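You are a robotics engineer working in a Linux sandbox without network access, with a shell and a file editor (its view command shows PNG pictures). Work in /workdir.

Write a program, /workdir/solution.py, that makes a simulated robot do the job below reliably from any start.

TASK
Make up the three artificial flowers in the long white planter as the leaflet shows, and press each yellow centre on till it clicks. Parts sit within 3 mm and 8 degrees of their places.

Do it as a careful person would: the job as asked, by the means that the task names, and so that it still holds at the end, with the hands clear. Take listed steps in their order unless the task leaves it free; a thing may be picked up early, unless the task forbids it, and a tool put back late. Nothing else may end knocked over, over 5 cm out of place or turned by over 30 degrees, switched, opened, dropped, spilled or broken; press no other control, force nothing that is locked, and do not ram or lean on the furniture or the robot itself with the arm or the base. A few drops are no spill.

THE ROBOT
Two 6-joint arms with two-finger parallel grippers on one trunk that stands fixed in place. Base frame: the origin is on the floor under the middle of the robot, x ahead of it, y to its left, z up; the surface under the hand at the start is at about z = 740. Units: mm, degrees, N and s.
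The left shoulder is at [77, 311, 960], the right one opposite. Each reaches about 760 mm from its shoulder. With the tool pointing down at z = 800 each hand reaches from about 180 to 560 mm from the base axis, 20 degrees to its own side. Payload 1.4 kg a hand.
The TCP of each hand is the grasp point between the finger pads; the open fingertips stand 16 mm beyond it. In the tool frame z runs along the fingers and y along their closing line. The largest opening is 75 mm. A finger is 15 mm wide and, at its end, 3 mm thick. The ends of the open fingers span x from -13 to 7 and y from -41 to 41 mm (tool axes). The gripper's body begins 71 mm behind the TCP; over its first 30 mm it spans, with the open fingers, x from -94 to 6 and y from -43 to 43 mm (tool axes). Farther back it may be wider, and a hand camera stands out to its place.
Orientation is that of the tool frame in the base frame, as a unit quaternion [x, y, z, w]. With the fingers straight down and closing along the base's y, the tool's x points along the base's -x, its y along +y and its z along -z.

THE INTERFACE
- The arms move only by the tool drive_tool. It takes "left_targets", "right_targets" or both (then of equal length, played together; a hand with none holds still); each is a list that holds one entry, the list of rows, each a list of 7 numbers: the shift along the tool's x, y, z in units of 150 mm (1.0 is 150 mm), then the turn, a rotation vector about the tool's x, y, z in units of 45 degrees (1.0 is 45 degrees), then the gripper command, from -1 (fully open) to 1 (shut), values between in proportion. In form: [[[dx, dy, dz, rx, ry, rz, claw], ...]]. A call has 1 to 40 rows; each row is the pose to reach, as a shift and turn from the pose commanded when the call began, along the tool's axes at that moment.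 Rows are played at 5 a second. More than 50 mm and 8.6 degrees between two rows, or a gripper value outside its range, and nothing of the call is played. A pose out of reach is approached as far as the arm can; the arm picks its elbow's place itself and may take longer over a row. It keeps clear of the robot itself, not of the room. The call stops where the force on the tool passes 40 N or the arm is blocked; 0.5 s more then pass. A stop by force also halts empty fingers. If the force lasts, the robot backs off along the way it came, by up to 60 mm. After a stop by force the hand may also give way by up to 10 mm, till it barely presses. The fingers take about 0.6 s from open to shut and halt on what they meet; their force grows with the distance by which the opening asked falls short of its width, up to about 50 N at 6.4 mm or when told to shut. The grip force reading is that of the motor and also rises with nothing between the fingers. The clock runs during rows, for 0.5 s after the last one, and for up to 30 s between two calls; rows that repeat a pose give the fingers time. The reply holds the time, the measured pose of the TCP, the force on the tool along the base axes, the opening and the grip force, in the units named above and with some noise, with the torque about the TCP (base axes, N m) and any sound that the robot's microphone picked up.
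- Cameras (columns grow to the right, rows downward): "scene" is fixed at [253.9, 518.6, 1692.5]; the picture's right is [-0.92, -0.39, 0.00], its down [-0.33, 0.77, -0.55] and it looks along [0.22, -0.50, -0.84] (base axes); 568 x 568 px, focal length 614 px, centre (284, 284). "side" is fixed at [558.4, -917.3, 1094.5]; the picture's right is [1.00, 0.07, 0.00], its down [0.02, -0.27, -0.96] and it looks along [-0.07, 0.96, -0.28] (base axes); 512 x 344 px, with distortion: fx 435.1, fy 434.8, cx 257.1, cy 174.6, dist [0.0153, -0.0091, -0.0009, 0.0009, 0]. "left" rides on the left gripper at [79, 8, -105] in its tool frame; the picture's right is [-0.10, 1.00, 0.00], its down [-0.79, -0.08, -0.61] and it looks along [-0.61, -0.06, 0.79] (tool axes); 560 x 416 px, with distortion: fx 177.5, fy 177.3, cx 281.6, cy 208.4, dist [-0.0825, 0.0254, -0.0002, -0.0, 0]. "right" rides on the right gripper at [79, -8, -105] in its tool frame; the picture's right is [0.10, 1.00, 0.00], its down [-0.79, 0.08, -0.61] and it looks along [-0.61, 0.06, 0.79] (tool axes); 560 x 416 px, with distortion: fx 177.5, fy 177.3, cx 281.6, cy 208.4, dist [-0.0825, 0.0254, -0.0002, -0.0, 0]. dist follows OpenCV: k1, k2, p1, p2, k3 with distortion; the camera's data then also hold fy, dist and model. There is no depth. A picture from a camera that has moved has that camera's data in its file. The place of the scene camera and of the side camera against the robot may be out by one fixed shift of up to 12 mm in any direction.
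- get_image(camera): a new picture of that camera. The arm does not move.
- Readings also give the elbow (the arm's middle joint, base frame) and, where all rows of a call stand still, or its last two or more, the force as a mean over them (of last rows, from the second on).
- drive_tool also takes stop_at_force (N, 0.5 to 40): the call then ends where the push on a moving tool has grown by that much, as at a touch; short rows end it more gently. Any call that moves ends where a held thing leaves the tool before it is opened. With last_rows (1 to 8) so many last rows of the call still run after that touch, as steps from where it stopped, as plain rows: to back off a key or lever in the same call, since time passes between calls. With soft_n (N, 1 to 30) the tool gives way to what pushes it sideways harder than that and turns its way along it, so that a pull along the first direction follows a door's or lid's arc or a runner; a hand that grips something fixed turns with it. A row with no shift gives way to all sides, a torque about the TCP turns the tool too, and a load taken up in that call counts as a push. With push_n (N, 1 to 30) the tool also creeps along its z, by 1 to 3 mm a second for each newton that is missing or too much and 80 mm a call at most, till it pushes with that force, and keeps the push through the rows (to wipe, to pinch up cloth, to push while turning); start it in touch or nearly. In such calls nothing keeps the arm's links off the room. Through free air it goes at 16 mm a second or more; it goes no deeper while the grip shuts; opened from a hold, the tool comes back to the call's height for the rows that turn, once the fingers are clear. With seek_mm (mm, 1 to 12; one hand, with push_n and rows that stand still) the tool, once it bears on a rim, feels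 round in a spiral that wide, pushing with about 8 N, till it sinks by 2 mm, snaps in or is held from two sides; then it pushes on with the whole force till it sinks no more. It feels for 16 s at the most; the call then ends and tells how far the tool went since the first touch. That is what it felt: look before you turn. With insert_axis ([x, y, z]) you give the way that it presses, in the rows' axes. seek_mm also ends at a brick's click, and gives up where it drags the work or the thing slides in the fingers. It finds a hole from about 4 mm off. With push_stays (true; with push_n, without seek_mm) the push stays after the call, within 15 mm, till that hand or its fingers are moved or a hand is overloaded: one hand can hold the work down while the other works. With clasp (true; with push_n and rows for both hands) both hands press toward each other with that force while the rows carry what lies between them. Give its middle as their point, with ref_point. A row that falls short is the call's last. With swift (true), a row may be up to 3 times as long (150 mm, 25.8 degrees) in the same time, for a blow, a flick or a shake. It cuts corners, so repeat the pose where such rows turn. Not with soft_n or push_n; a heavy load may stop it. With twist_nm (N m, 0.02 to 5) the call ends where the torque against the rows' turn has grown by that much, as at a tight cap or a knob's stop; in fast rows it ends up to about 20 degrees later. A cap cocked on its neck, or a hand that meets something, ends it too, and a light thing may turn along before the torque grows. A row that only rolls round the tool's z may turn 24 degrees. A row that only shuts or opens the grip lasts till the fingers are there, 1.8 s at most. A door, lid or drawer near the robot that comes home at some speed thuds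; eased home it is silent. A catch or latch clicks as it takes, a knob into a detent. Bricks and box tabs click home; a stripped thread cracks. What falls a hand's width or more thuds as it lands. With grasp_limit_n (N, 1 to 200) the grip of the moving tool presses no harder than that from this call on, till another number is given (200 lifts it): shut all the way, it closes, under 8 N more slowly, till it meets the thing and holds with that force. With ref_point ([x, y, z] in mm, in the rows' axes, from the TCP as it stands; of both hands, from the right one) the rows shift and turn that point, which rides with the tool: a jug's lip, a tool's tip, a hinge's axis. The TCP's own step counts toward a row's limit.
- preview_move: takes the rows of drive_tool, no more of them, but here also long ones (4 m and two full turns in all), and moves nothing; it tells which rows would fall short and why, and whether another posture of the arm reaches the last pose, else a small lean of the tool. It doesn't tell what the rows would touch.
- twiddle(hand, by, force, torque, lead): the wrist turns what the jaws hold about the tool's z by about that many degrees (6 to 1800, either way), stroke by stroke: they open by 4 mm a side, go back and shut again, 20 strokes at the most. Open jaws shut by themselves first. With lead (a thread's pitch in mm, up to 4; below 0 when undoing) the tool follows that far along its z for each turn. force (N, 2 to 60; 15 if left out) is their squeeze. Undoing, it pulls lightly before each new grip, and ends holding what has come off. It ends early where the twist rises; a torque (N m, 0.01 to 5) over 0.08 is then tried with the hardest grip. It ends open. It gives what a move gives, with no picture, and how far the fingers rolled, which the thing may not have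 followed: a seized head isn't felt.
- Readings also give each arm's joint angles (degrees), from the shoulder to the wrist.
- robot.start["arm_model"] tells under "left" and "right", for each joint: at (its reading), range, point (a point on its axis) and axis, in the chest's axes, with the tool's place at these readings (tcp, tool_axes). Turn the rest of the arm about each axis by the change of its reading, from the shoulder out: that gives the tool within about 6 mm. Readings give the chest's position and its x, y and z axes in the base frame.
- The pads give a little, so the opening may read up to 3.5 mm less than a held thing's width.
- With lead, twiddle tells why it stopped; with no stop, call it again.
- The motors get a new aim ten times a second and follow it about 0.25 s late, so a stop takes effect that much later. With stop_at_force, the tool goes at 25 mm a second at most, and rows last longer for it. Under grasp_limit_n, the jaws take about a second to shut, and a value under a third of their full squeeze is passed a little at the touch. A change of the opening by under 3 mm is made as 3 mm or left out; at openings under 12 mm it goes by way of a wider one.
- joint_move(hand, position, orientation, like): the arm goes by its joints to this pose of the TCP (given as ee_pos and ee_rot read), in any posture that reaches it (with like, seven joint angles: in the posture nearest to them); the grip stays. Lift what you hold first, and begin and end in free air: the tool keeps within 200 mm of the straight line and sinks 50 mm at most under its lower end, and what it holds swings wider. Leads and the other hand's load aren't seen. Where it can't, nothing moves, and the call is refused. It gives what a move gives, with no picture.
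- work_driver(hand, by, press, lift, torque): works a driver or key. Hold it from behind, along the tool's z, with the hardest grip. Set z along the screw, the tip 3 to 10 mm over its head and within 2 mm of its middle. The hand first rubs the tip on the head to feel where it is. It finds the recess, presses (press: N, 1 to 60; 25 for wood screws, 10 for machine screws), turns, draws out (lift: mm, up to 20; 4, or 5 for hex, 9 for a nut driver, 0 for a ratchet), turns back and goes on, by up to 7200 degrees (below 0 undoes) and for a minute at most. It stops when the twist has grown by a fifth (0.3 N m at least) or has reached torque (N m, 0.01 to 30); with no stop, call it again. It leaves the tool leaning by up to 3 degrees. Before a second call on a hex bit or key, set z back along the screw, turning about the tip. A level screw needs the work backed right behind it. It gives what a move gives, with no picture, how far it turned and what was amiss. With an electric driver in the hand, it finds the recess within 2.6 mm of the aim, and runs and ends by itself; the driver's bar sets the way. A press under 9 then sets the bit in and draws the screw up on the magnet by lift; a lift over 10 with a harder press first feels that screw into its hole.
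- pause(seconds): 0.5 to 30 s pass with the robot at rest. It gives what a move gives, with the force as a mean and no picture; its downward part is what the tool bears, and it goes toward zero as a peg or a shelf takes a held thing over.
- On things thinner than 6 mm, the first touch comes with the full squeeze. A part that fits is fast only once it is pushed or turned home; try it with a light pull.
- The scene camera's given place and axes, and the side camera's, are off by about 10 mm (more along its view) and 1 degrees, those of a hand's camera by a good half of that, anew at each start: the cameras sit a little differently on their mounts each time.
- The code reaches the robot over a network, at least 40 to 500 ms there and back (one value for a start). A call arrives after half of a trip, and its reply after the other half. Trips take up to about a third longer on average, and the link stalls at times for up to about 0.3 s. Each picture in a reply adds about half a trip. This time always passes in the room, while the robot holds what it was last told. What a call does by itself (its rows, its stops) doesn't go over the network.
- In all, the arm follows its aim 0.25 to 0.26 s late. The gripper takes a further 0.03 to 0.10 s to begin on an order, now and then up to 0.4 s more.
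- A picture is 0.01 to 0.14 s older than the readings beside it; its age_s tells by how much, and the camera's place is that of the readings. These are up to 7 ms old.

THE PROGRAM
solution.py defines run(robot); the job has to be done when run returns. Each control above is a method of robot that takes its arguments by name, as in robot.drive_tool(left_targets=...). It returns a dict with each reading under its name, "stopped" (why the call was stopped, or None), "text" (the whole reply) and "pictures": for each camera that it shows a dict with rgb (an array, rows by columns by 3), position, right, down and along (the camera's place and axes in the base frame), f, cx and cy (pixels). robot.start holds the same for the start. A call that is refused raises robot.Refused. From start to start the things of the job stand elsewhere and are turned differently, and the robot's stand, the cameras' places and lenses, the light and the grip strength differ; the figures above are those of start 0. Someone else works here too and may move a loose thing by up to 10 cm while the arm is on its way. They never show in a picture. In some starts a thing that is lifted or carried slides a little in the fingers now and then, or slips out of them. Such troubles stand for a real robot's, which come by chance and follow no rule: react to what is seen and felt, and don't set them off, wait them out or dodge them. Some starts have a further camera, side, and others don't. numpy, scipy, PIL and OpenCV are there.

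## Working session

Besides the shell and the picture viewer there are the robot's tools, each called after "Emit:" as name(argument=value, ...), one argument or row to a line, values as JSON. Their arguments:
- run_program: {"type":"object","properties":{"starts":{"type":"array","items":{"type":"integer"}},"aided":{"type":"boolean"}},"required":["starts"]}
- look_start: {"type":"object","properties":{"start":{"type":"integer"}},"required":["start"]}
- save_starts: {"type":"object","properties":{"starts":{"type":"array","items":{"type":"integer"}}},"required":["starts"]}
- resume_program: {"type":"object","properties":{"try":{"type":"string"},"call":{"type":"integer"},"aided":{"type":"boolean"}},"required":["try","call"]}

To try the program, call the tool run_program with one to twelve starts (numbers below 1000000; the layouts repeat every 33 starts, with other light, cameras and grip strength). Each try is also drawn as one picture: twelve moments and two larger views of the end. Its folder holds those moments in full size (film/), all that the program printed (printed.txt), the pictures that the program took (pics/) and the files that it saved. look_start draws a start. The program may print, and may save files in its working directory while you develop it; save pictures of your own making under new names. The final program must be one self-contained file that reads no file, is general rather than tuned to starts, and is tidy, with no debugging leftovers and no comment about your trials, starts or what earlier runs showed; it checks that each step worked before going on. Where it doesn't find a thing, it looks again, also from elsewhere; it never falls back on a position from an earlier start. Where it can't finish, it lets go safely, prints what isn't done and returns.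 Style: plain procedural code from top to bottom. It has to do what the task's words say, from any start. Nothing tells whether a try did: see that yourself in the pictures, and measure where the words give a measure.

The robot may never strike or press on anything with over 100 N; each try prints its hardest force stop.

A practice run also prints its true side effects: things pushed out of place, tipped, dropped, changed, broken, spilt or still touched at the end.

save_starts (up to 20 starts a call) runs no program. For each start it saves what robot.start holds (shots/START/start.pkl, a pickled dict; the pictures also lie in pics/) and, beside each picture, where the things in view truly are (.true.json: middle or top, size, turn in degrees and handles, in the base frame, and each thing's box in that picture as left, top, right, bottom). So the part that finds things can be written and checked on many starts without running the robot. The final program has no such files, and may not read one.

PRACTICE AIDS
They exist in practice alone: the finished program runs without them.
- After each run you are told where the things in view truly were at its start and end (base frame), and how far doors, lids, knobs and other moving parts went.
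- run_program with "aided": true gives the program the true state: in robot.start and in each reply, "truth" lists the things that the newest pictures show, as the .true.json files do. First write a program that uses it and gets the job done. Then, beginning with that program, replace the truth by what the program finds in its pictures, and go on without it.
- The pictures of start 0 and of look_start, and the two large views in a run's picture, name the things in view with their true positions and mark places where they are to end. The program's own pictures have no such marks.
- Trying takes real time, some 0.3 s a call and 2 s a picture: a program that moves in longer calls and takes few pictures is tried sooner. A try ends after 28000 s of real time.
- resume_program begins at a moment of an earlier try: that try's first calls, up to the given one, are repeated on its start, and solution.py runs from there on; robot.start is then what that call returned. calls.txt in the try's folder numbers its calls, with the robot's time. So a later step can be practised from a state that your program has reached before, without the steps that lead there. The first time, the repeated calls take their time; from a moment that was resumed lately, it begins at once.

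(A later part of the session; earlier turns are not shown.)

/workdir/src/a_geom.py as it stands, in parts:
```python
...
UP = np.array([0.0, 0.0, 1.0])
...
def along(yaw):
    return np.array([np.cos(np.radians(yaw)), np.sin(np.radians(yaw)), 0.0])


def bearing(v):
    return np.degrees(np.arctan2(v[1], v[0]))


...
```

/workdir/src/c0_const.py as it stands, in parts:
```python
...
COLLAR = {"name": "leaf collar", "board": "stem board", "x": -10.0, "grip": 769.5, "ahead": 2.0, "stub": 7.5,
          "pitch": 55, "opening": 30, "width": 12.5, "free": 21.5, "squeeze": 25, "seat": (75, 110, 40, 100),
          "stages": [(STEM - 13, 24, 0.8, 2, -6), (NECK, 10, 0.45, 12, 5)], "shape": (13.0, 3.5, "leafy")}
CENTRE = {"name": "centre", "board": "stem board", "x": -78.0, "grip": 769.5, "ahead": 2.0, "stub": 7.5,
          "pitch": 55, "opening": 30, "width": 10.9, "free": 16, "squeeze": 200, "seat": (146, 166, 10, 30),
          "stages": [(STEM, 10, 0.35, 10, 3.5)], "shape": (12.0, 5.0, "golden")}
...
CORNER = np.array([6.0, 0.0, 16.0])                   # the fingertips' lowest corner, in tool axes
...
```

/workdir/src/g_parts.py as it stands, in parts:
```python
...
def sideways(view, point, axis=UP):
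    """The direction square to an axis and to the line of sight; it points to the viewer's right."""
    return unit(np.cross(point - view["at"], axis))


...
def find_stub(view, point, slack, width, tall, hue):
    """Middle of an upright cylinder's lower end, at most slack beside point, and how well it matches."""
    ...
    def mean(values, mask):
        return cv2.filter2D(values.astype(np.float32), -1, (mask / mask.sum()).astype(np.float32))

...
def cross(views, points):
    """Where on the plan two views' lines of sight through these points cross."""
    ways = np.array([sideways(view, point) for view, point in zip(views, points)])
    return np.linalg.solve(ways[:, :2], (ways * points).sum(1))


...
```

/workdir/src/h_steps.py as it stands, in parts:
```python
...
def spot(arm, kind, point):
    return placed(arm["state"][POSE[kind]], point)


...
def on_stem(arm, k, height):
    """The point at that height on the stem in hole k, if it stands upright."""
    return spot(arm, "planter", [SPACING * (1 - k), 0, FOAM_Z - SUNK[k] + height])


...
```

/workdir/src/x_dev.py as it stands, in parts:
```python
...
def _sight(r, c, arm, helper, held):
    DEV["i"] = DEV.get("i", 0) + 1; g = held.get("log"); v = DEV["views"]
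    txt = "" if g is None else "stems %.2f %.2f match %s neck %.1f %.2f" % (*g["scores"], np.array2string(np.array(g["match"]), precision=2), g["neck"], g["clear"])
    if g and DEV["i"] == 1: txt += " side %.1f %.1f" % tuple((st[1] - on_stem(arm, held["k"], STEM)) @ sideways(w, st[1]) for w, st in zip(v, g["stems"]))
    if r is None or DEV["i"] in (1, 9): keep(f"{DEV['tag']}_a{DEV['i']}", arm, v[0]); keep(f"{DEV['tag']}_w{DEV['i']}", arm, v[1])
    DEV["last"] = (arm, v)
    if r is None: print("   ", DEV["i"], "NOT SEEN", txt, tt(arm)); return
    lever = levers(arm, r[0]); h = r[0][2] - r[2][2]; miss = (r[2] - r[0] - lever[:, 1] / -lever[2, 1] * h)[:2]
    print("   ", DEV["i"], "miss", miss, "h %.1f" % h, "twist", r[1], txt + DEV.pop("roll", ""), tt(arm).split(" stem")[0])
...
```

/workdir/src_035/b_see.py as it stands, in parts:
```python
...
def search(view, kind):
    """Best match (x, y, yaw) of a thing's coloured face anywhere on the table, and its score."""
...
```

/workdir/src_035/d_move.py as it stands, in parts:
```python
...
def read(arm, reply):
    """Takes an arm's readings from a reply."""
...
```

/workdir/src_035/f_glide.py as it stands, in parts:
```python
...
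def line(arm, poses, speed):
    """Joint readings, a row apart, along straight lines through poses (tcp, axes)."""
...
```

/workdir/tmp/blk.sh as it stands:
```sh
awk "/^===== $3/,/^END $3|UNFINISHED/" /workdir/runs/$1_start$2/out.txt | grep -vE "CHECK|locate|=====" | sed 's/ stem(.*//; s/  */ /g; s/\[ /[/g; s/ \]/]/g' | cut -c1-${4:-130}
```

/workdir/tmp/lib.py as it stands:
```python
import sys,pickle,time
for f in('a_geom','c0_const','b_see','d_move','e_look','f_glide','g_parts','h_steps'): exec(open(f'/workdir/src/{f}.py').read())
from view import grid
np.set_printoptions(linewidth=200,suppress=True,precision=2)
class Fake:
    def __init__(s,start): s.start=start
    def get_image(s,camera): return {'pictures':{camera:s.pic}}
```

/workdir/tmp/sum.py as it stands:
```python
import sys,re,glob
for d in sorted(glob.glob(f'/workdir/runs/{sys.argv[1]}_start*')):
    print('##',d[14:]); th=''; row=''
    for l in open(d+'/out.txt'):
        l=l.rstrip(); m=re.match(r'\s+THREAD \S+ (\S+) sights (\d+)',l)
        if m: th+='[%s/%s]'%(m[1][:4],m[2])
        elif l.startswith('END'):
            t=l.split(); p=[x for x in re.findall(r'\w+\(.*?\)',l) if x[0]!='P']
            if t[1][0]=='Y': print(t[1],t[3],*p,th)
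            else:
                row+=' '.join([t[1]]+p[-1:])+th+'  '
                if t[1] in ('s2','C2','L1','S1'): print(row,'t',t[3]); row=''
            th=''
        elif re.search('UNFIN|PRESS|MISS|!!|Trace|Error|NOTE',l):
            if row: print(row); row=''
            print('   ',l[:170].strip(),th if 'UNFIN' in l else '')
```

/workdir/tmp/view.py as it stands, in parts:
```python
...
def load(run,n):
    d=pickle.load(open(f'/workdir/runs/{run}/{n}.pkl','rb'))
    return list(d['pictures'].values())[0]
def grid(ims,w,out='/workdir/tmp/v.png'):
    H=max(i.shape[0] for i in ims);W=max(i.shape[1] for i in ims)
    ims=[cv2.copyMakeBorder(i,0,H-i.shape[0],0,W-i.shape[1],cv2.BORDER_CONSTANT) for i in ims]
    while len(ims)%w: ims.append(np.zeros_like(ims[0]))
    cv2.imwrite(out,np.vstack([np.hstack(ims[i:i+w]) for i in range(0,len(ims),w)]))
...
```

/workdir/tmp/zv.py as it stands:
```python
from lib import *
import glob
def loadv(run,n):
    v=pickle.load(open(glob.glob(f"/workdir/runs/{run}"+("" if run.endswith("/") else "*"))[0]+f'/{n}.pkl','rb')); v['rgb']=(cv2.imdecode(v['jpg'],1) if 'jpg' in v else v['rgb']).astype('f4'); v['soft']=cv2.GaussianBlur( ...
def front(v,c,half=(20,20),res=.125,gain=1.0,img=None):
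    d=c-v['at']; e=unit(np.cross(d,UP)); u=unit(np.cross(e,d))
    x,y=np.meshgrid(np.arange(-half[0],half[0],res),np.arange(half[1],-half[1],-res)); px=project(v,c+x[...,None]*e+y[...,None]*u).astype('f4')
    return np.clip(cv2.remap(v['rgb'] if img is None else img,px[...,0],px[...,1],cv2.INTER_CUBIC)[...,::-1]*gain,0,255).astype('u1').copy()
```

```bash
cd /workdir; python tmp/sum.py 036 | grep -vE "snap|PRESS True"
```

```text
## 036_start134
s0 st(0 0 0 t0)[9.98/6]  s1 st(-1 0 0 t0)[10.2/5]  s2 st(0 0 0 t0)[15.9/5]   t 162.7
C0 co(0 0 0 y1 t0)[2.45/6][11.0/11]  C1 co(0 0 0 y0 t0)[-0.5/3][13.7/8]  C2 co(0 0 0 y1 t0)[2.55/3][13.9/6]   t 359.9
L0 la(0 1 0 y0 t1)[11.6/5]  L2 la(0 1 0 y0 t0)[12.1/4]  L1 la(-1 0 0 y0 t1)[10.2/4]   t 535.4
S0 sm(0 0 0 y-3 t0)[11.2/9]  S2 sm(0 -1 0 y-2 t0)[11.9/5]  S1 sm(0 0 0 y0 t1)[6.72/4]   t 708.3
Y0 767.3 st(0 0 0 t0) co(0 0 0 y1 t0) la(-1 1 0 y0 t1) sm(0 0 0 y-3 t1) ce(0 0 0 t0) [7.82/6]
Y2 820.3 st(0 0 0 t0) co(0 0 0 y3 t0) la(-1 1 0 y-2 t0) sm(0 0 0 y-4 t0) ce(0 0 0 t0) [7.61/2]
Y1 877.7 st(0 0 0 t0) co(1 0 0 y0 t0) la(-1 1 0 y-1 t0) sm(0 1 0 y-1 t0) ce(0 0 0 t0) [6.15/4]
## 036_start136
s0 st(0 0 0 t0)[13.6/4]  s1 st(0 0 0 t0)[10.1/7]  s2 st(1 0 0 t0)[8.38/4]   t 180.3
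C0 co(1 0 0 y2 t0)[1.25/2][9.22/9]  C1 co(0 1 0 y-2 t0)[0.79/5][10.6/8]  C2 co(1 0 0 y1 t0)[0.52/2][10.0/4]   t 381.2
L0 la(0 1 0 y0 t0)[12.7/3]  L2 la(1 2 0 y-5 t0)[5.23/6]  L1 la(0 1 0 y-1 t0)[14.4/6]   t 575.9
S0 sm(1 0 0 y-1 t0)[8.89/4]  S2 sm(0 0 0 y-1 t0)[8.52/3]  
    !! 538 drive_tool stopped in row 6 (right hand): the held thing left the tool; the commanded pose is now the measured one None 
    NOTE grasp failed S1 
    NOTE grasp failed S1 
    NOTE grasp failed S1 
    NOTE grasp failed S1 
    UNFINISHED S1 a small ring can't be taken from its peg 
## 036_start137
s0 st(-1 0 0 t0)[7.18/10]  s1 st(0 0 0 t0)[7.83/5]  s2 st(0 0 0 t0)[8.69/2]   t 192.4
C0 co(-1 0 0 y1 t0)[6.38/4][12.0/6]  C1 co(0 1 0 y0 t0)[-0.1/2][9.20/8]  C2 co(0 1 0 y0 t0)[-0.1/2][9.71/4]   t 408.0
L0 la(-1 1 0 y0 t0)[13.5/7]  L2 la(-1 1 0 y-1 t1)[16.0/3]  L1 la(-1 1 0 y0 t0)[10.6/3]   t 615.4
S0 sm(-1 0 0 y-1 t1)[9.82/5]  S2 sm(0 0 0 y-1 t1)[7.72/3]  S1 sm(0 0 0 y2 t0)[8.65/3]   t 791.9
Y0 864.0 st(0 0 0 t0) co(0 1 0 y1 t0) la(-1 1 0 y1 t0) sm(0 0 0 y2 t0) ce(0 0 0 t0) [6.16/3]
Y2 932.0 st(0 0 0 t0) co(0 0 0 y0 t0) la(-1 0 0 y-1 t1) sm(0 0 0 y-1 t1) ce(0 0 0 t0) [7.71/4]
Y1 1004.1 st(0 0 0 t0) co(0 1 0 y0 t0) la(-1 1 0 y0 t0) sm(0 0 0 y2 t0) ce(0 0 0 t0) [5.19/6]
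## 036_start141
    NOTE shift s0 right planter 28.095026085668344 
s0 st(0 0 0 t0)[9.26/3]  s1 st(-1 0 0 t0)[9.61/3]  s2 st(0 0 0 t0)[7.50/5]   t 168.5
C0 co(-1 0 0 y0 t0)[0.27/2][9.33/5]  C1 co(-1 0 0 y1 t0)[0.79/3][11.3/5]  C2 co(0 0 0 y0 t0)[1.70/1][10.1/4]   t 373.3
L0 la(-1 1 0 y-1 t0)[13.3/6]  L2 la(0 1 0 y-1 t0)[11.9/5]  L1 la(-1 0 0 y0 t0)[12.3/3]   t 557.7
S0 sm(0 0 0 y0 t0)[9.80/5]  S2 sm(0 0 0 y-1 t0)[11.9/4]  S1 sm(-1 0 0 y-3 t0)[7.96/4]   t 730.9
    !! 567 drive_tool stopped in row 4 (left hand): the arm was blocked; the commanded pose is now the measured one None 
Y0 804.0 st(-1 -1 0 t0) co(-1 0 0 y-1 t0) la(-2 0 0 y0 t0) sm(-1 -1 0 y0 t0) ce(-1 -1 0 t0) [6.41/5]
Y2 864.5 st(0 0 0 t0) co(0 0 0 y0 t0) la(0 1 0 y-1 t0) sm(0 0 0 y-1 t0) ce(0 0 0 t0) [7.67/4]
Y1 920.1 st(-1 0 0 t0) co(-1 0 0 y1 t0) la(-1 1 0 y0 t0) sm(-1 0 0 y-3 t0) ce(-1 0 0 t0) [5.62/2]
## 036_start143
s0 st(1 -1 0 t0)[6.52/3]  s1 st(0 0 0 t0)[10.7/8]  s2 st(1 0 0 t0)[12.9/4]   t 209.5
C0 co(1 0 0 y-1 t0)[6.77/3][8.92/5]  C1 co(1 0 0 y1 t0)[-1.0/3][10.4/5]  C2 co(1 0 0 y0 t0)[0.46/2][11.0/4]   t 448.0
    MISS 4.1 [ 498.1 -151.7  975. ] 
L0 la(0 0 0 y0 t0)[13.1/5]  L2 la(1 1 0 y-1 t0)[14.5/3]  L1 la(0 1 0 y0 t0)[11.5/7]   t 677.6
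    MISS 7.4 [ 501.5 -156.2  975. ] 
S0 sm(0 -1 0 y0 t0)[10.2/2]  S2 sm(1 0 0 y-2 t0)[10.6/6]  S1 sm(0 0 0 y0 t0)[9.71/3]   t 880.8
Y0 960.3 st(0 0 0 t0) co(0 0 0 y-1 t0) la(0 0 0 y0 t0) sm(0 -1 0 y0 t0) ce(0 -1 0 t0) [5.25/4]
Y2 1041.1 st(1 0 0 t0) co(0 0 0 y1 t0) la(0 1 0 y-1 t0) sm(0 0 0 y-2 t0) ce(1 0 0 t0) [6.83/5]
Y1 1115.4 st(0 0 0 t0) co(1 0 0 y1 t0) la(-1 1 0 y0 t0) sm(0 0 0 y0 t0) ce(0 0 0 t0) [4.81/4]
## 036_start144
s0 st(0 0 0 t0)[13.9/10]  s1 st(0 0 0 t0)[10.6/9]  s2 st(0 0 0 t0)[11.0/3]   t 228.4
C0 co(1 1 0 y0 t0)[5.39/3][8.75/6]  C1 co(0 0 0 y0 t0)[-0.9/6][10.4/10]  C2 co(0 0 0 y0 t0)[-0.0/2][10.4/7]   t 489.9
L0 la(0 1 0 y0 t0)[13.7/7]  L2 la(0 1 0 y0 t0)[12.6/3]  L1 la(0 1 0 y-1 t0)[15.7/3]   t 714.9
S0 sm(0 1 0 y-1 t0)[11.8/4]  S2 sm(0 0 0 y-1 t0)[7.35/3]  S1 sm(-1 1 0 y-4 t0)[9.36/5]   t 928.1
    !! 602 drive_tool stopped in row 4 (left hand): the arm was blocked; the commanded pose is now the measured one None 
Y0 1005.8 st(0 1 0 t0) co(0 0 0 y0 t0) la(0 1 0 y0 t0) sm(0 0 0 y1 t0) ce(0 1 0 t0) [6.86/2]
Y2 1080.2 st(0 0 0 t0) co(0 0 0 y0 t0) la(-1 0 0 y0 t0) sm(0 -1 0 y-1 t0) ce(0 0 0 t0) [7.46/2]
Y1 1151.3 st(0 1 0 t0) co(0 0 0 y0 t0) la(-1 1 0 y-1 t0) sm(-1 1 0 y-4 t0) ce(0 1 0 t0) [5.36/3]
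## 036_start146
s0 st(-1 0 0 t0)[9.03/3]  s1 st(-1 0 0 t0)[11.0/3]  s2 st(-1 0 0 t0)[9.24/6]   t 171.3
C0 co(-1 0 0 y2 t0)[1.63/2][13.9/3]  C1 co(0 -1 0 y1 t0)[4.81/3][9.57/5]  C2 co(-1 -1 0 y0 t0)[0.81/2][11.7/4]   t 360.4
L0 la(-1 0 0 y2 t0)[11.1/3]  L2 la(-1 0 0 y1 t0)[10.4/3]  L1 la(-1 0 0 y0 t0)[16.6/6]   t 545.8
S0 sm(-1 0 0 y0 t0)[11.8/6]  S2 sm(-1 -1 0 y-2 t0)[10.1/7]  S1 sm(-1 0 0 y-1 t0)[10.1/3]   t 727.5
Y0 787.0 st(0 0 0 t0) co(0 0 0 y2 t0) la(-1 0 0 y2 t0) sm(-1 0 0 y-1 t0) ce(0 0 0 t0) [7.71/3]
Y2 844.8 st(-1 -1 0 t0) co(-1 -1 0 y0 t0) la(-2 -1 0 y0 t0) sm(-1 0 0 y-3 t0) ce(-1 -1 0 t0) [7.55/4]
Y1 909.2 st(0 -3 1 t3) co(0 -3 0 y1 t3) la(-1 -5 0 y-11 t3) sm(1 -6 0 y-17 t3) ce(1 -6 0 t3) [5.87/3]
## 036_start147
    NOTE shift s0 left stem board 25.625380617807043 
s0 st(1 0 0 t0)[9.96/4]  s1 st(0 0 0 t0)[8.76/9]  s2 st(-1 -1 0 t0)[7.83/3]   t 185.4
C0 co(0 0 0 y1 t0)[2.25/2][14.7/5]  C1 co(-1 0 0 y1 t0)[-1.0/3][12.4/7]  C2 co(-1 0 0 y1 t0)[1.96/2][10.9/5]   t 398.4
L0 la(0 1 0 y0 t0)[11.3/3]  L2 la(-1 0 0 y0 t0)[10.7/7]  L1 la(-1 0 0 y0 t0)[13.3/3]   t 600.6
S0 sm(0 0 0 y0 t0)[10.6/5]  S2 sm(-1 -1 0 y-2 t1)[8.10/4]  S1 sm(-1 0 0 y0 t0)[10.1/5]   t 784.7
    !! 587 drive_tool stopped in row 4 (left hand): the arm was blocked; the commanded pose is now the measured one None 
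    !! 590 drive_tool stopped in row 4 (left hand): the arm was blocked; the commanded pose is now the measured one None 
Y0 856.3 st(0 0 0 t0) co(0 0 0 y2 t0) la(-1 1 0 y0 t0) sm(0 0 0 y0 t0) ce(0 0 0 t0) [6.77/4]
Y2 917.8 st(-1 0 0 t0) co(-1 1 0 y1 t0) la(-2 1 0 y0 t0) sm(-1 0 0 y-2 t0) ce(-1 0 0 t0) [7.49/2]
Y1 986.6 st(0 -1 0 t0) co(-1 -1 0 y1 t0) la(-1 0 0 y0 t0) sm(-1 -1 0 y0 t0) ce(-1 -1 0 t0) [5.84/3]
## 036_start150
    NOTE shift s0 left planter None 
    NOTE shift s0 left planter 24.26204852728949 
s0 st(0 0 0 t0)[11.3/8]  s1 st(0 0 0 t0)[9.24/6]  s2 st(0 1 0 t0)[8.98/4]   t 233.9
C0 co(0 0 0 y0 t0)[-1.8/3][15.8/6]  C1 co(0 1 0 y-2 t0)[-0.6/3][11.3/10]  C2 co(1 1 0 y0 t0)[2.95/2][9.58/7]   t 492.4
L0 la(-1 0 0 y-1 t0)[13.6/8]  L2 la(0 1 0 y-1 t0)[16.3/2]  L1 la(-1 1 0 y-1 t0)[14.6/2]   t 706.1
S0 sm(0 0 0 y-2 t0)[11.1/3]  S2 sm(0 0 0 y-3 t0)[11.5/5]  S1 sm(0 0 0 y1 t0)[8.68/5]   t 908.2
Y0 985.8 st(0 0 0 t0) co(0 1 0 y0 t0) la(-1 1 0 y-4 t0) sm(-1 0 0 y-8 t0) ce(0 0 0 t0) [7.19/4]
    NOTE grasp failed Y2 
    NOTE shift Y2 left planter None 
    !! 671 drive_tool stopped in row 8 (left hand): the held thing left the tool; the commanded pose is now the measured one thud, thud 
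    UNFINISHED Y2 a centre has slipped out of the fingers 
## 036_start153
s0 st(1 0 0 t0)[10.1/2]  s1 st(0 0 0 t0)[10.7/11]  
    UNFINISHED s2 a stem doesn't go into its hole [None/5][None/10][None/15]
```

```bash
cd /workdir; echo 136; bash tmp/blk.sh 036 136 S1; echo 146; bash tmp/blk.sh 036 146 Y1 170; echo 153;  bash tmp/blk.sh 036 153 s2 | head -24
```

```text
136
 creep -1.7 [1.2 -0.1 2.1] calls 8
 claw 0 37.0 (497 -240 757 y90 t0)
 !! 538 drive_tool stopped in row 6 (right hand): the held thing left the tool; the commanded pose is now the measured one None
 lift 25.0 [2.9 0.1 26.7] w 10.1 (519 -230 759 y39 t42)
 NOTE grasp failed S1
 claw 0 0.0 (519 -230 759 y39 t42)
 claw 52 51.7 (519 -230 759 y39 t42)
 lift 25.0 [2.8 -0.8 25.8] w 51.7 (519 -230 759 y39 t42)
 NOTE grasp failed S1
 claw 0 0.0 (519 -230 759 y39 t42)
 claw 52 52.4 (520 -228 759 y39 t42)
 lift 25.0 [2.8 -0.3 26.1] w 52.4 (523 -236 759 y65 t41)
 NOTE grasp failed S1
 claw 0 2.3 (523 -236 759 y65 t41)
 claw 52 51.7 (524 -236 759 y65 t41)
 lift 25.0 [2.9 -0.2 26.2] w 51.7 (524 -236 759 y65 t41)
 NOTE grasp failed S1
UNFINISHED S1 a small ring can't be taken from its peg
146
 LEVEL -0.9 -2.8 match 3.11 side 1.3
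 creep -2.8 [0.9 1.1 1.7] calls 7
 claw 0 10.7 (513 328 770 y80 t0)
 lift 25.0 [1.8 0.4 24.3] w 10.7 (515 329 795 y80 t2)
 1 miss [-4.1 1.7] h 15.2 twist [1.6 2.5 0.1] stems 0.76 0.96 match [2.67 2.48] neck 3.8 0.98 side 0.4 -4.3 (548 -56 948 y54 t3)
 2 miss [-0.4 -0.1] h 11.0 twist [0.9 1.4 0.2] stems 0.80 0.95 match [2.7 2.87] neck 3.8 1.00 (545 -54 944 y54 t2)
 3 miss [-0.3 -0.] h 10.8 twist [0.9 1.4 0.4] stems 0.80 0.96 match [2.61 2.92] neck 3.8 1.00 (545 -54 944 y54 t2)
 aligned 10.821683535119405
 dip 20.8 [0.2 0.4 -16.7] (545 -54 927 y54 t2)
 THREAD Y1 5.877039816973138 sights 3
 !! 641 drive_tool None snap
 PRESS True (544 -54 926 y54 t2)
 claw 16 16.4 (544 -54 926 y54 t2)
 lift 25.0 [0.4 -0.1 18.6] w 16.2 (541 -54 944 y58 t1)
 CONFIRM 261 30 True
END Y1 t 909.2 st(0 -3 1 t3) co(0 -3 0 y1 t3) la(-1 -5 0 y-11 t3) sm(1 -6 0 y-17 t3) ce(1 -6 0 t3) P(544 -54 y-91)
153
 claw 0 4.9 (614 359 819 y95 t0) -> (614 358 820 y95 t0)
 lift 25.0 [-0.1 -0.4 22.5] w 4.9 (614 358 842 y95 t0)
 1 miss [5.4 -1.8] h 9.5 twist [-0. 0.7 0.] (519 5 882 y57 t1)
 2 NOT SEEN (523 3 886 y57 t0)
 dip -6.0 [0.5 -1. 8.2] (524 2 894 y57 t1)
 3 NOT SEEN (524 2 894 y57 t1)
 dip -6.0 [0.5 -0.1 7.2] (525 2 900 y57 t2)
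 4 NOT SEEN (525 2 900 y57 t2)
 dip -6.0 [0.6 0. 7.3] (525 1 907 y57 t2)
 5 NOT SEEN (525 1 907 y57 t2)
 aligned None
 THREAD s2 None sights 5
 6 miss [4.4 -0.9] h 11.7 twist [0.1 0.7 -0.] (521 4 885 y57 t1)
 7 NOT SEEN (524 2 889 y57 t0)
 dip -6.0 [0.2 -0.7 6.3] (525 2 894 y57 t1)
 8 NOT SEEN (525 2 894 y57 t1)
 dip -6.0 [0.7 -0. 4.9] (525 1 899 y57 t1)
 9 NOT SEEN (525 1 899 y57 t1)
 dip -6.0 [0.4 -0.1 7.2] (526 1 906 y57 t2)
 10 NOT SEEN (526 1 906 y57 t2)
 aligned None
 THREAD s2 None sights 10
 11 miss [3.7 -1.5] h 11.2 twist [0.1 0.7 -0.] (521 5 885 y57 t1)
 12 NOT SEEN (524 3 887 y57 t1)
```

```bash
cd /workdir; head -16 runs/036_start150/out.txt | cut -c1-150; awk '/===== s0/,/sights/' runs/036_start150/out.txt | grep -E "locate|NOTE" | cut -c1-140;  bash tmp/blk.sh 036 150 Y0 150; awk '/===== Y2/,/zzz/' runs/036_start150/out.txt | cut -c1-170 | sed 's/  */ /g'
```

```text
  tips [[233.2 194.6]
 [331.9 186. ]]
mount [-0.9 -1.   2.  -0.   0.   0.1]
  locate left planter True 0.97 [573.  -66.1 -82.1] [ 0.  -0.1 -0.1 -0.   0.1 -0. ]
  locate left stem board True 0.54 [598.3 288.6  10.6] [ 0.   0.4  0.4  0.2  0.  -0. ]
  tips [[233.3 187.3]
 [329.9 194.9]]
mount [ 1.4 -0.4 -0.5 -0.   0.   0.1]
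  locate right planter True 0.96 [551.8 -56.9 -79.2] [ 0.  0.  0.  0.  0. -0.]
  locate right ring board True 0.78 [ 534.5 -314.4    0.3] [ 0.   0.2  0.2  0.3 -0.2  0.1]
===== s0 call 26 t 44.4
CHECKPOINT s0 call 26 t 44.4
  locate left stem board True 0.82 [591.2 287.5  12.3] [-0.1  0.4  0.3  0.2 -0.1  0.1]
  claw 0 5.5 (656 221 819 y102 t0) -> (656 222 820 y102 t1)
  lift 25.0 [ 0.7 -0.6 21.1] w 5.5 (656 222 840 y102 t1)
  locate left planter False 0.82 [577.8 -63.6 -80.6] [-0.1  0.4  0.3  0.2 -0.1  0.1]
  locate left stem board True 0.82 [591.2 287.5  12.3] [-0.1  0.4  0.3  0.2 -0.1  0.1]
  locate left planter False 0.82 [577.8 -63.6 -80.6] [-0.1  0.4  0.3  0.2 -0.1  0.1]
  NOTE shift s0 left planter None
  locate left planter True 0.98 [580.7 -63.7 -80.5] [-0.  -0.5 -0.4 -0.3  0.2 -0.1]
  locate left planter True 0.95 [556.5 -62.5 -81.2] [-0.   0.4  0.1  0.  -0.1  0. ]
  NOTE shift s0 left planter 24.26204852728949
  locate left planter True 0.95 [556.  -62.8 -80.9] [-0.   0.3  0.2  0.1 -0.   0. ]
  locate right planter True 0.96 [539.5 -61.7 -80.6] [ 0.   0.1 -0.1 -0.1  0.   0.1]
 LEVEL -0.4 -1.2 match 1.97 side -0.9
 creep -1.2 [0.4 0.3 0.5] calls 4
 claw 0 10.9 (520 192 770 y101 t0)
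 lift 25.0 [1.1 -0.4 27.] w 10.9 (521 191 797 y101 t2)
 1 miss [-5.3 5.] h 11.7 twist [1.9 2.3 -0.2] stems 0.93 0.92 match [1.49 2.45] neck 2.0 1.38 side -0.5 -4.0 (557 -135 925 y50 t3)
 2 miss [-1.3 1.5] h 8.0 twist [0.8 1. -0.1] stems 0.93 0.94 match [1.59 3.22] neck 2.0 1.00 (553 -131 922 y50 t2)
 3 miss [-0.6 0.4] h 6.4 twist [0.5 0.7 -0.2] stems 0.94 0.92 match [1.56 3.48] neck 2.0 1.00 (552 -130 921 y50 t2)
 4 miss [-0.2 0.3] h 6.5 twist [0.4 0.6 -0.2] stems 0.95 0.93 match [1.54 3.43] neck 2.0 1.00 (552 -130 921 y50 t2)
 aligned 6.5194785821528285
 dip 16.5 [-0.2 0.4 -13.7] (551 -130 907 y50 t3)
 THREAD Y0 7.194340906460184 sights 4
 !! 620 drive_tool None snap
 PRESS True (552 -131 906 y50 t2)
 claw 16 15.9 (552 -131 906 y50 t2)
 lift 25.0 [-0.3 1.2 19.4] w 15.9 (551 -129 906 y50 t0)
 CONFIRM 277 30 True
END Y0 t 985.8 st(0 0 0 t0) co(0 1 0 y0 t0) la(-1 1 0 y-4 t0) sm(-1 0 0 y-8 t0) ce(0 0 0 t0) P(540 -60 y-81)
===== Y2 call 629 t 985.8
CHECKPOINT Y2 call 629 t 985.8
 locate right planter True 0.81 [539.6 -60.3 -81.1] [ 0.1 0. -0.1 -0.3 0.4 -0.4]
 locate left stem board True 0.75 [589.7 284.3 11.2] [-0. 0. 0.1 0.1 -0.3 0.5]
 locate left stem board True 0.74 [589.4 284.9 11.2] [ 0. 0.1 0.1 0.1 -0.4 0.5]
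 LEVEL -2.9 -5.0 match 1.62 side 0.2
 creep -5.0 [ 5.6 -0.2 7.6] calls 5
 claw 0 0.0 (493 330 770 y101 t0) stem(530 10 829 y65 t0) -> (493 328 771 y111 t7) stem(530 10 829 y65 t0)
 claw 30 30.0 (493 328 771 y111 t7) stem(530 10 829 y65 t0) -> (493 328 771 y111 t7) stem(530 10 829 y65 t0)
 lift 25.0 [ 5.6 -0.3 30. ] w 30.0 (493 328 771 y111 t7) stem(530 10 829 y65 t0)
 NOTE grasp failed Y2
 locate left stem board True 0.74 [589.8 285.4 11.2] [ 0. 0.1 0.1 0. -0.3 0.4]
 locate left stem board True 0.74 [588.1 285.8 11.3] [ 0. 0.1 0.1 0. -0.3 0.4]
 LEVEL -1.9 -4.2 match 1.61 side 4.1
 creep -4.2 [2.3 1.3 4.6] calls 6
 claw 0 10.5 (493 328 771 y111 t7) stem(530 10 829 y65 t0) -> (493 330 771 y111 t7) stem(530 10 829 y65 t0)
 lift 25.0 [-10.9 -1.5 10.8] w 10.4 (482 329 781 y111 t6) stem(530 10 829 y65 t0)
 locate left planter False 0.74 [553.9 -59.9 -80.2] [ 0. 0.1 0.1 0. -0.3 0.4]
 NOTE shift Y2 left planter None
 !! 671 drive_tool stopped in row 8 (left hand): the held thing left the tool; the commanded pose is now the measured one thud, thud
 locate left planter True 0.83 [ 581.2 -158.5 -87.6] [-0. -0.5 -0.5 -0.3 0. -0. ]
 locate left planter True 0.84 [ 570. -154.5 -87. ] [-0. 0.1 -0.1 -0.1 -0.1 0.1]
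UNFINISHED Y2 a centre has slipped out of the fingers
CHECKPOINT end call 680 t 1076.8
```

```bash
cd /workdir/tmp; cat > t75.py <<'E'
from zv import *
ims=[]
for r,n,k in (('036_start146/','Y1_w3',1),('036_start146/','Y1_a3',1),('036_start146/','Y2_y',2),('036_start146/','Y1_b',1),('036_start137/','Y1_y',1),('036_start137/','Y1_b',1)):
    v=loadv(r,n); a=v; p=on_stem(a,k,158)
    im=front(v,p,(36,32),.14,1.0); im=(255*(im/255.)**.7).astype('u1'); cv2.putText(im,r[-4:]+n,(5,15),0,.5,(0,255,255),1); ims.append(im)
grid(ims,3)
E
python t75.py; grep -h "small\|centre" ../shots/0/pics/000_scene.true.json | head -0; python - <<'E'
import json
for t in json.load(open('/workdir/shots/0/pics/000_scene.true.json'))['things']:
    print({k:t[k] for k in t if k not in('box',)})
E
```

```text
{'name': 'flower planter', 'centre': [531.0, -54.0, 770.0], 'size': [214.0, 74.0, 61.0], 'yaw': -84.0, 'tilt': 0, 'foot_top_z': [740.0, 801.0]}
{'name': 'flower stem', 'centre': [647.0, 336.0, 819.0], 'size': [12.0, 12.0, 151.0], 'yaw': 60.0, 'tilt': 0, 'foot_top_z': [744.0, 895.0]}
{'name': 'leaf collar', 'centre': [587.0, 371.0, 772.0], 'size': [90.0, 24.0, 20.0], 'yaw': -30.0, 'tilt': 0, 'foot_top_z': [762.0, 782.0]}
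{'name': 'large petal ring', 'centre': [570.0, -323.0, 756.0], 'size': [56.0, 58.0, 17.0], 'yaw': 93.0, 'tilt': 0, 'foot_top_z': [748.0, 765.0]}
{'name': 'small petal ring', 'centre': [489.0, -398.0, 757.0], 'size': [42.0, 39.0, 19.0], 'yaw': 93.0, 'tilt': 0, 'foot_top_z': [748.0, 767.0]}
{'name': 'flower stem', 'centre': [612.0, 275.0, 819.0], 'size': [12.0, 12.0, 151.0], 'yaw': 60.0, 'tilt': 0, 'foot_top_z': [744.0, 895.0]}
{'name': 'leaf collar', 'centre': [551.0, 310.0, 772.0], 'size': [90.0, 24.0, 20.0], 'yaw': -30.0, 'tilt': 0, 'foot_top_z': [762.0, 782.0]}
{'name': 'large petal ring', 'centre': [574.0, -393.0, 756.0], 'size': [56.0, 58.0, 17.0], 'yaw': 93.0, 'tilt': 0, 'foot_top_z': [748.0, 765.0]}
{'name': 'small petal ring', 'centre': [482.0, -258.0, 757.0], 'size': [42.0, 39.0, 19.0], 'yaw': 93.0, 'tilt': 0, 'foot_top_z': [748.0, 767.0]}
{'name': 'flower stem', 'centre': [576.0, 215.0, 819.0], 'size': [12.0, 12.0, 151.0], 'yaw': 60.0, 'tilt': 0, 'foot_top_z': [744.0, 895.0]}
{'name': 'leaf collar', 'centre': [516.0, 250.0, 772.0], 'size': [90.0, 24.0, 20.0], 'yaw': -30.0, 'tilt': 0, 'foot_top_z': [762.0, 782.0]}
{'name': 'large petal ring', 'centre': [567.0, -253.0, 756.0], 'size': [56.0, 58.0, 17.0], 'yaw': 93.0, 'tilt': 0, 'foot_top_z': [748.0, 765.0]}
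{'name': 'small petal ring', 'centre': [485.0, -328.0, 757.0], 'size': [42.0, 39.0, 19.0], 'yaw': 93.0, 'tilt': 0, 'foot_top_z': [748.0, 767.0]}
{'name': 'flower centre', 'centre': [528.0, 405.0, 770.0], 'size': [12.0, 12.0, 17.0], 'yaw': 60.0, 'tilt': 0, 'foot_top_z': [762.0, 779.0]}
{'name': 'flower centre', 'centre': [493.0, 345.0, 770.0], 'size': [12.0, 12.0, 17.0], 'yaw': 60.0, 'tilt': 0, 'foot_top_z': [762.0, 779.0]}
{'name': 'flower centre', 'centre': [457.0, 285.0, 770.0], 'size': [12.0, 12.0, 17.0], 'yaw': 60.0, 'tilt': 0, 'foot_top_z': [762.0, 779.0]}
```

View /workdir/tmp/v.png

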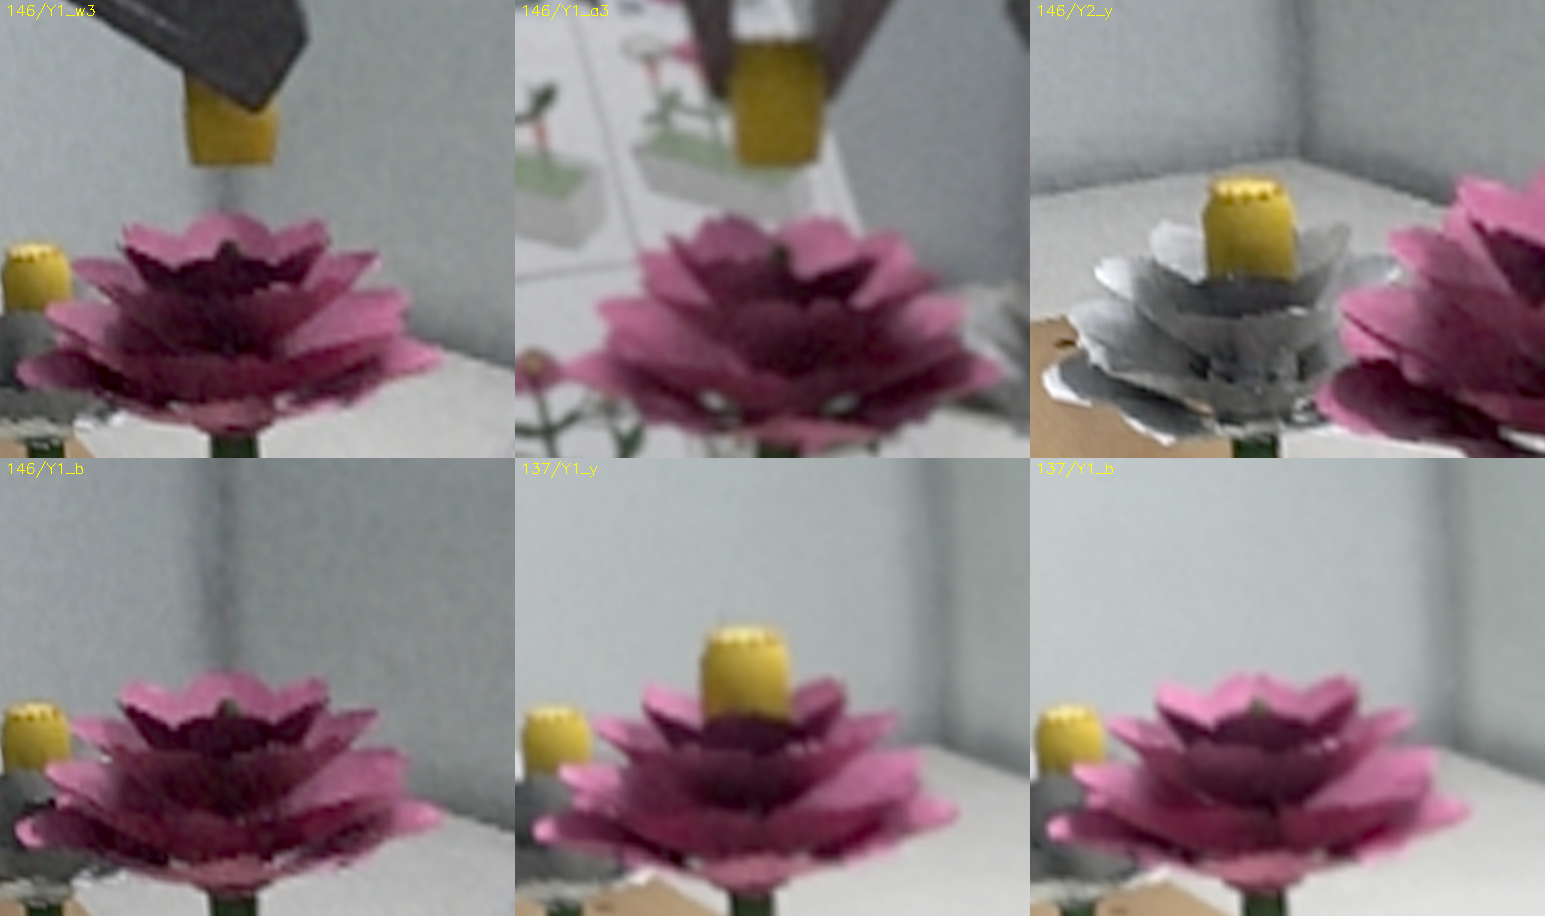

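View /workdir/runs/036_start150/film.png

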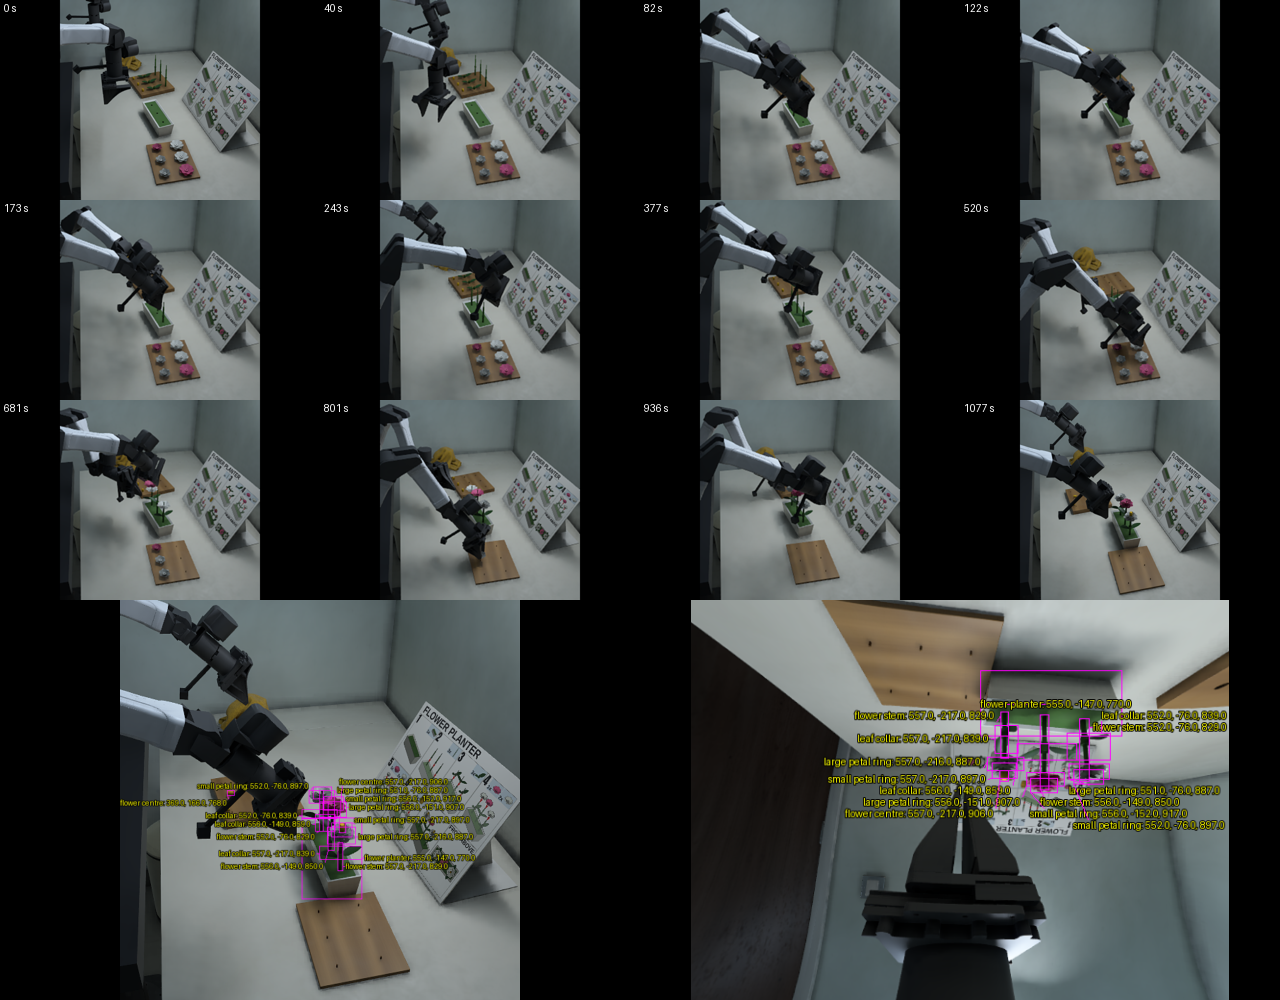

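```bash
cd /workdir/tmp; cat > t76.py <<'E'
from zv import *
import re
R=[]
for d in sorted(glob.glob(f'/workdir/runs/{sys.argv[1]}_start*')):
    r=d[14:]+'/'; txt=open(d+'/out.txt').read()
    for tag in ('C0','C1','C2','Y0','Y2','Y1'):
        try: v=loadv(r,tag+'_v'); a=loadv(r,tag+'_a1'); w=loadv(r,tag+'_w1')
        except Exception: continue
        blk=txt[txt.index('===== '+tag):]; blk=blk[:blk.index('claw 0')]
        part=COLLAR if tag[0]=='C' else CENTRE; k=int(tag[1])
        h=along(bearing(v['tool'][:,2])); c=v['tcp']+v['tool']@CORNER
        goal=spot(v,'stem board',[part['x'],70*(k-1),762])
        m=re.search(r'creep \S+ \[(.*?)\]',blk); cr=np.array(m[1].split(),float) if m else np.zeros(3)
        base,match=find_stub(v,c-7.5*UP,6,*part['shape'])
        ca=a['tcp']+a['tool']@CORNER; P=[find_stub(x,ca-7.5*UP,s,*part['shape'])[0] for x,s in ((a,1.6),(w,10))]
        pl=cross([a,w],P); ha=along(bearing(a['tool'][:,2]))
        row=[(c-goal)@h,(c-goal)@np.cross(UP,h),(c-goal)[2],c[2]-base[2],(base-c)@sideways(v,base),match,cr@h,cr[2],(ca[:2]-pl)@ha[:2],ca[2]-P[0][2]]
        R.append(row+[k,tag[0]=='C']); print(r[9:12],tag,'read f %.1f s %.1f h %.1f | seen h %.1f s %.1f m %.1f | creep %.1f %.1f | held f %.1f h %.1f'%tuple(row))
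R=np.array(R)
for c in (1,0):
    X=R[R[:,-1]==c]; print('mean',X.mean(0)[:10],'\nstd ',X.std(0)[:10])
    for n,e in (('est f',X[:,8]-X[:,0]-X[:,6]),('est h',X[:,3]-X[:,2]),('held h - seen',X[:,9]-X[:,3]-X[:,7])): print(n,'%.2f %.2f'%(e.mean(),e.std()))
E
python t76.py 036 | grep -v " C[012] "
```

```text
134 Y0 read f 1.8 s -0.0 h 8.7 | seen h 8.2 s 0.8 m 3.1 | creep 0.0 0.0 | held f -2.0 h 8.2
134 Y2 read f 1.0 s 0.4 h 7.1 | seen h 5.5 s 1.1 m 3.1 | creep 0.9 1.6 | held f 0.7 h 6.8
134 Y1 read f 2.0 s -0.5 h 7.6 | seen h 6.8 s 0.6 m 3.1 | creep 0.3 0.4 | held f -2.9 h 7.0
137 Y0 read f 3.6 s -1.4 h 9.9 | seen h 11.0 s 0.2 m 4.8 | creep -1.8 -4.3 | held f -2.3 h 6.2
137 Y2 read f 5.5 s -0.6 h 10.4 | seen h 11.8 s -0.0 m 4.5 | creep -1.6 -3.3 | held f 3.7 h 8.0
137 Y1 read f 3.0 s -0.5 h 8.6 | seen h 9.8 s 1.0 m 5.3 | creep 0.0 -0.2 | held f -1.4 h 9.0
141 Y0 read f 2.7 s -0.1 h 7.4 | seen h 8.8 s 1.6 m 4.2 | creep 1.1 -0.6 | held f -1.6 h 8.8
141 Y2 read f 1.0 s -0.4 h 6.4 | seen h 6.8 s -1.5 m 4.0 | creep 0.0 0.0 | held f 0.3 h 7.0
141 Y1 read f 1.4 s 0.5 h 6.6 | seen h 7.2 s 0.2 m 3.6 | creep 0.0 0.0 | held f -2.8 h 8.0
143 Y0 read f 1.1 s -0.3 h 6.9 | seen h 6.8 s 0.5 m 3.4 | creep 0.0 0.0 | held f -4.2 h 7.2
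143 Y2 read f 5.2 s 0.8 h 10.2 | seen h 10.2 s 0.7 m 3.0 | creep -1.0 -2.0 | held f 5.6 h 8.5
143 Y1 read f 2.2 s -0.2 h 7.1 | seen h 7.0 s 0.6 m 3.2 | creep 0.0 0.0 | held f -2.3 h 7.0
144 Y0 read f 0.9 s 0.6 h 7.0 | seen h 7.2 s 1.2 m 4.4 | creep 0.0 0.0 | held f -3.4 h 7.5
144 Y2 read f 1.1 s 0.3 h 7.1 | seen h 6.2 s -1.3 m 3.9 | creep 0.5 1.3 | held f 3.7 h 8.2
144 Y1 read f 0.6 s -0.1 h 8.0 | seen h 7.8 s -0.2 m 4.0 | creep 0.0 0.0 | held f -2.9 h 8.2
146 Y0 read f 2.2 s 0.9 h 9.5 | seen h 8.8 s 0.8 m 3.1 | creep 0.0 0.0 | held f -1.9 h 8.8
146 Y2 read f 2.9 s 1.6 h 8.9 | seen h 8.0 s 1.9 m 3.0 | creep 0.0 0.0 | held f 3.6 h 8.0
146 Y1 read f 1.7 s 1.1 h 6.7 | seen h 5.0 s 1.9 m 3.1 | creep 0.7 1.7 | held f -0.3 h 7.0
147 Y0 read f 2.6 s -0.2 h 7.7 | seen h 8.2 s 0.6 m 4.6 | creep 0.0 0.0 | held f -3.2 h 8.5
147 Y2 read f 2.8 s 0.7 h 6.9 | seen h 7.8 s 0.8 m 4.2 | creep 0.0 0.0 | held f 3.4 h 7.8
147 Y1 read f 0.5 s 0.1 h 8.7 | seen h 8.8 s 1.5 m 3.9 | creep -0.1 -1.3 | held f -3.6 h 7.2
150 Y0 read f 2.1 s -1.3 h 7.4 | seen h 6.5 s -1.0 m 1.9 | creep 0.5 0.5 | held f -2.6 h 7.0
mean [ 2.06  0.12  7.62  7.54  1.04  3.95 -0.   -0.18 -0.73  7.96] 
std  [0.85 0.98 0.8  1.09 1.2  0.65 0.43 0.98 2.62 1.1 ]
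est f -2.79 2.49
est h -0.09 0.65
held h - seen 0.60 0.78
mean [ 2.17  0.06  7.94  7.91  0.54  3.71 -0.02 -0.28 -0.74  7.73] 
std  [1.29 0.72 1.2  1.66 0.9  0.76 0.66 1.37 2.85 0.75]
est f -2.89 2.40
est h -0.03 0.89
held h - seen 0.10 0.36
```

```bash
cd /workdir/tmp; cat > t77.py <<'E'
from zv import *
ims=[]
for tag in sys.argv[2:]:
  for d in sorted(glob.glob(f'/workdir/runs/{sys.argv[1]}_start*')):
    r=d[14:]+'/'
    try: a=loadv(r,tag+'_a1'); w=loadv(r,tag+'_w1')
    except Exception: continue
    part=COLLAR if tag[0]=='C' else CENTRE
    ca=a['tcp']+a['tool']@CORNER; p=find_stub(w,ca-7.5*UP,10,*part['shape'])[0]
    im=front(w,p+8*UP,(12,12),.12,1.0); im=(255*(im/255.)**.55).astype('u1'); cv2.putText(im,r[9:12]+tag,(5,195),0,.5,(0,255,255),1)
    for x in range(-6,7,2): cv2.line(im,(100+int(x/.12),165),(100+int(x/.12),175 if x else 185),(0,0,255),1)
    cv2.line(im,(100,0),(100,200),(255,255,0),1)
    ims.append(im)
grid(ims,8)
E
python t77.py 036 Y0 Y1 Y2
```

```text
(no output)
```

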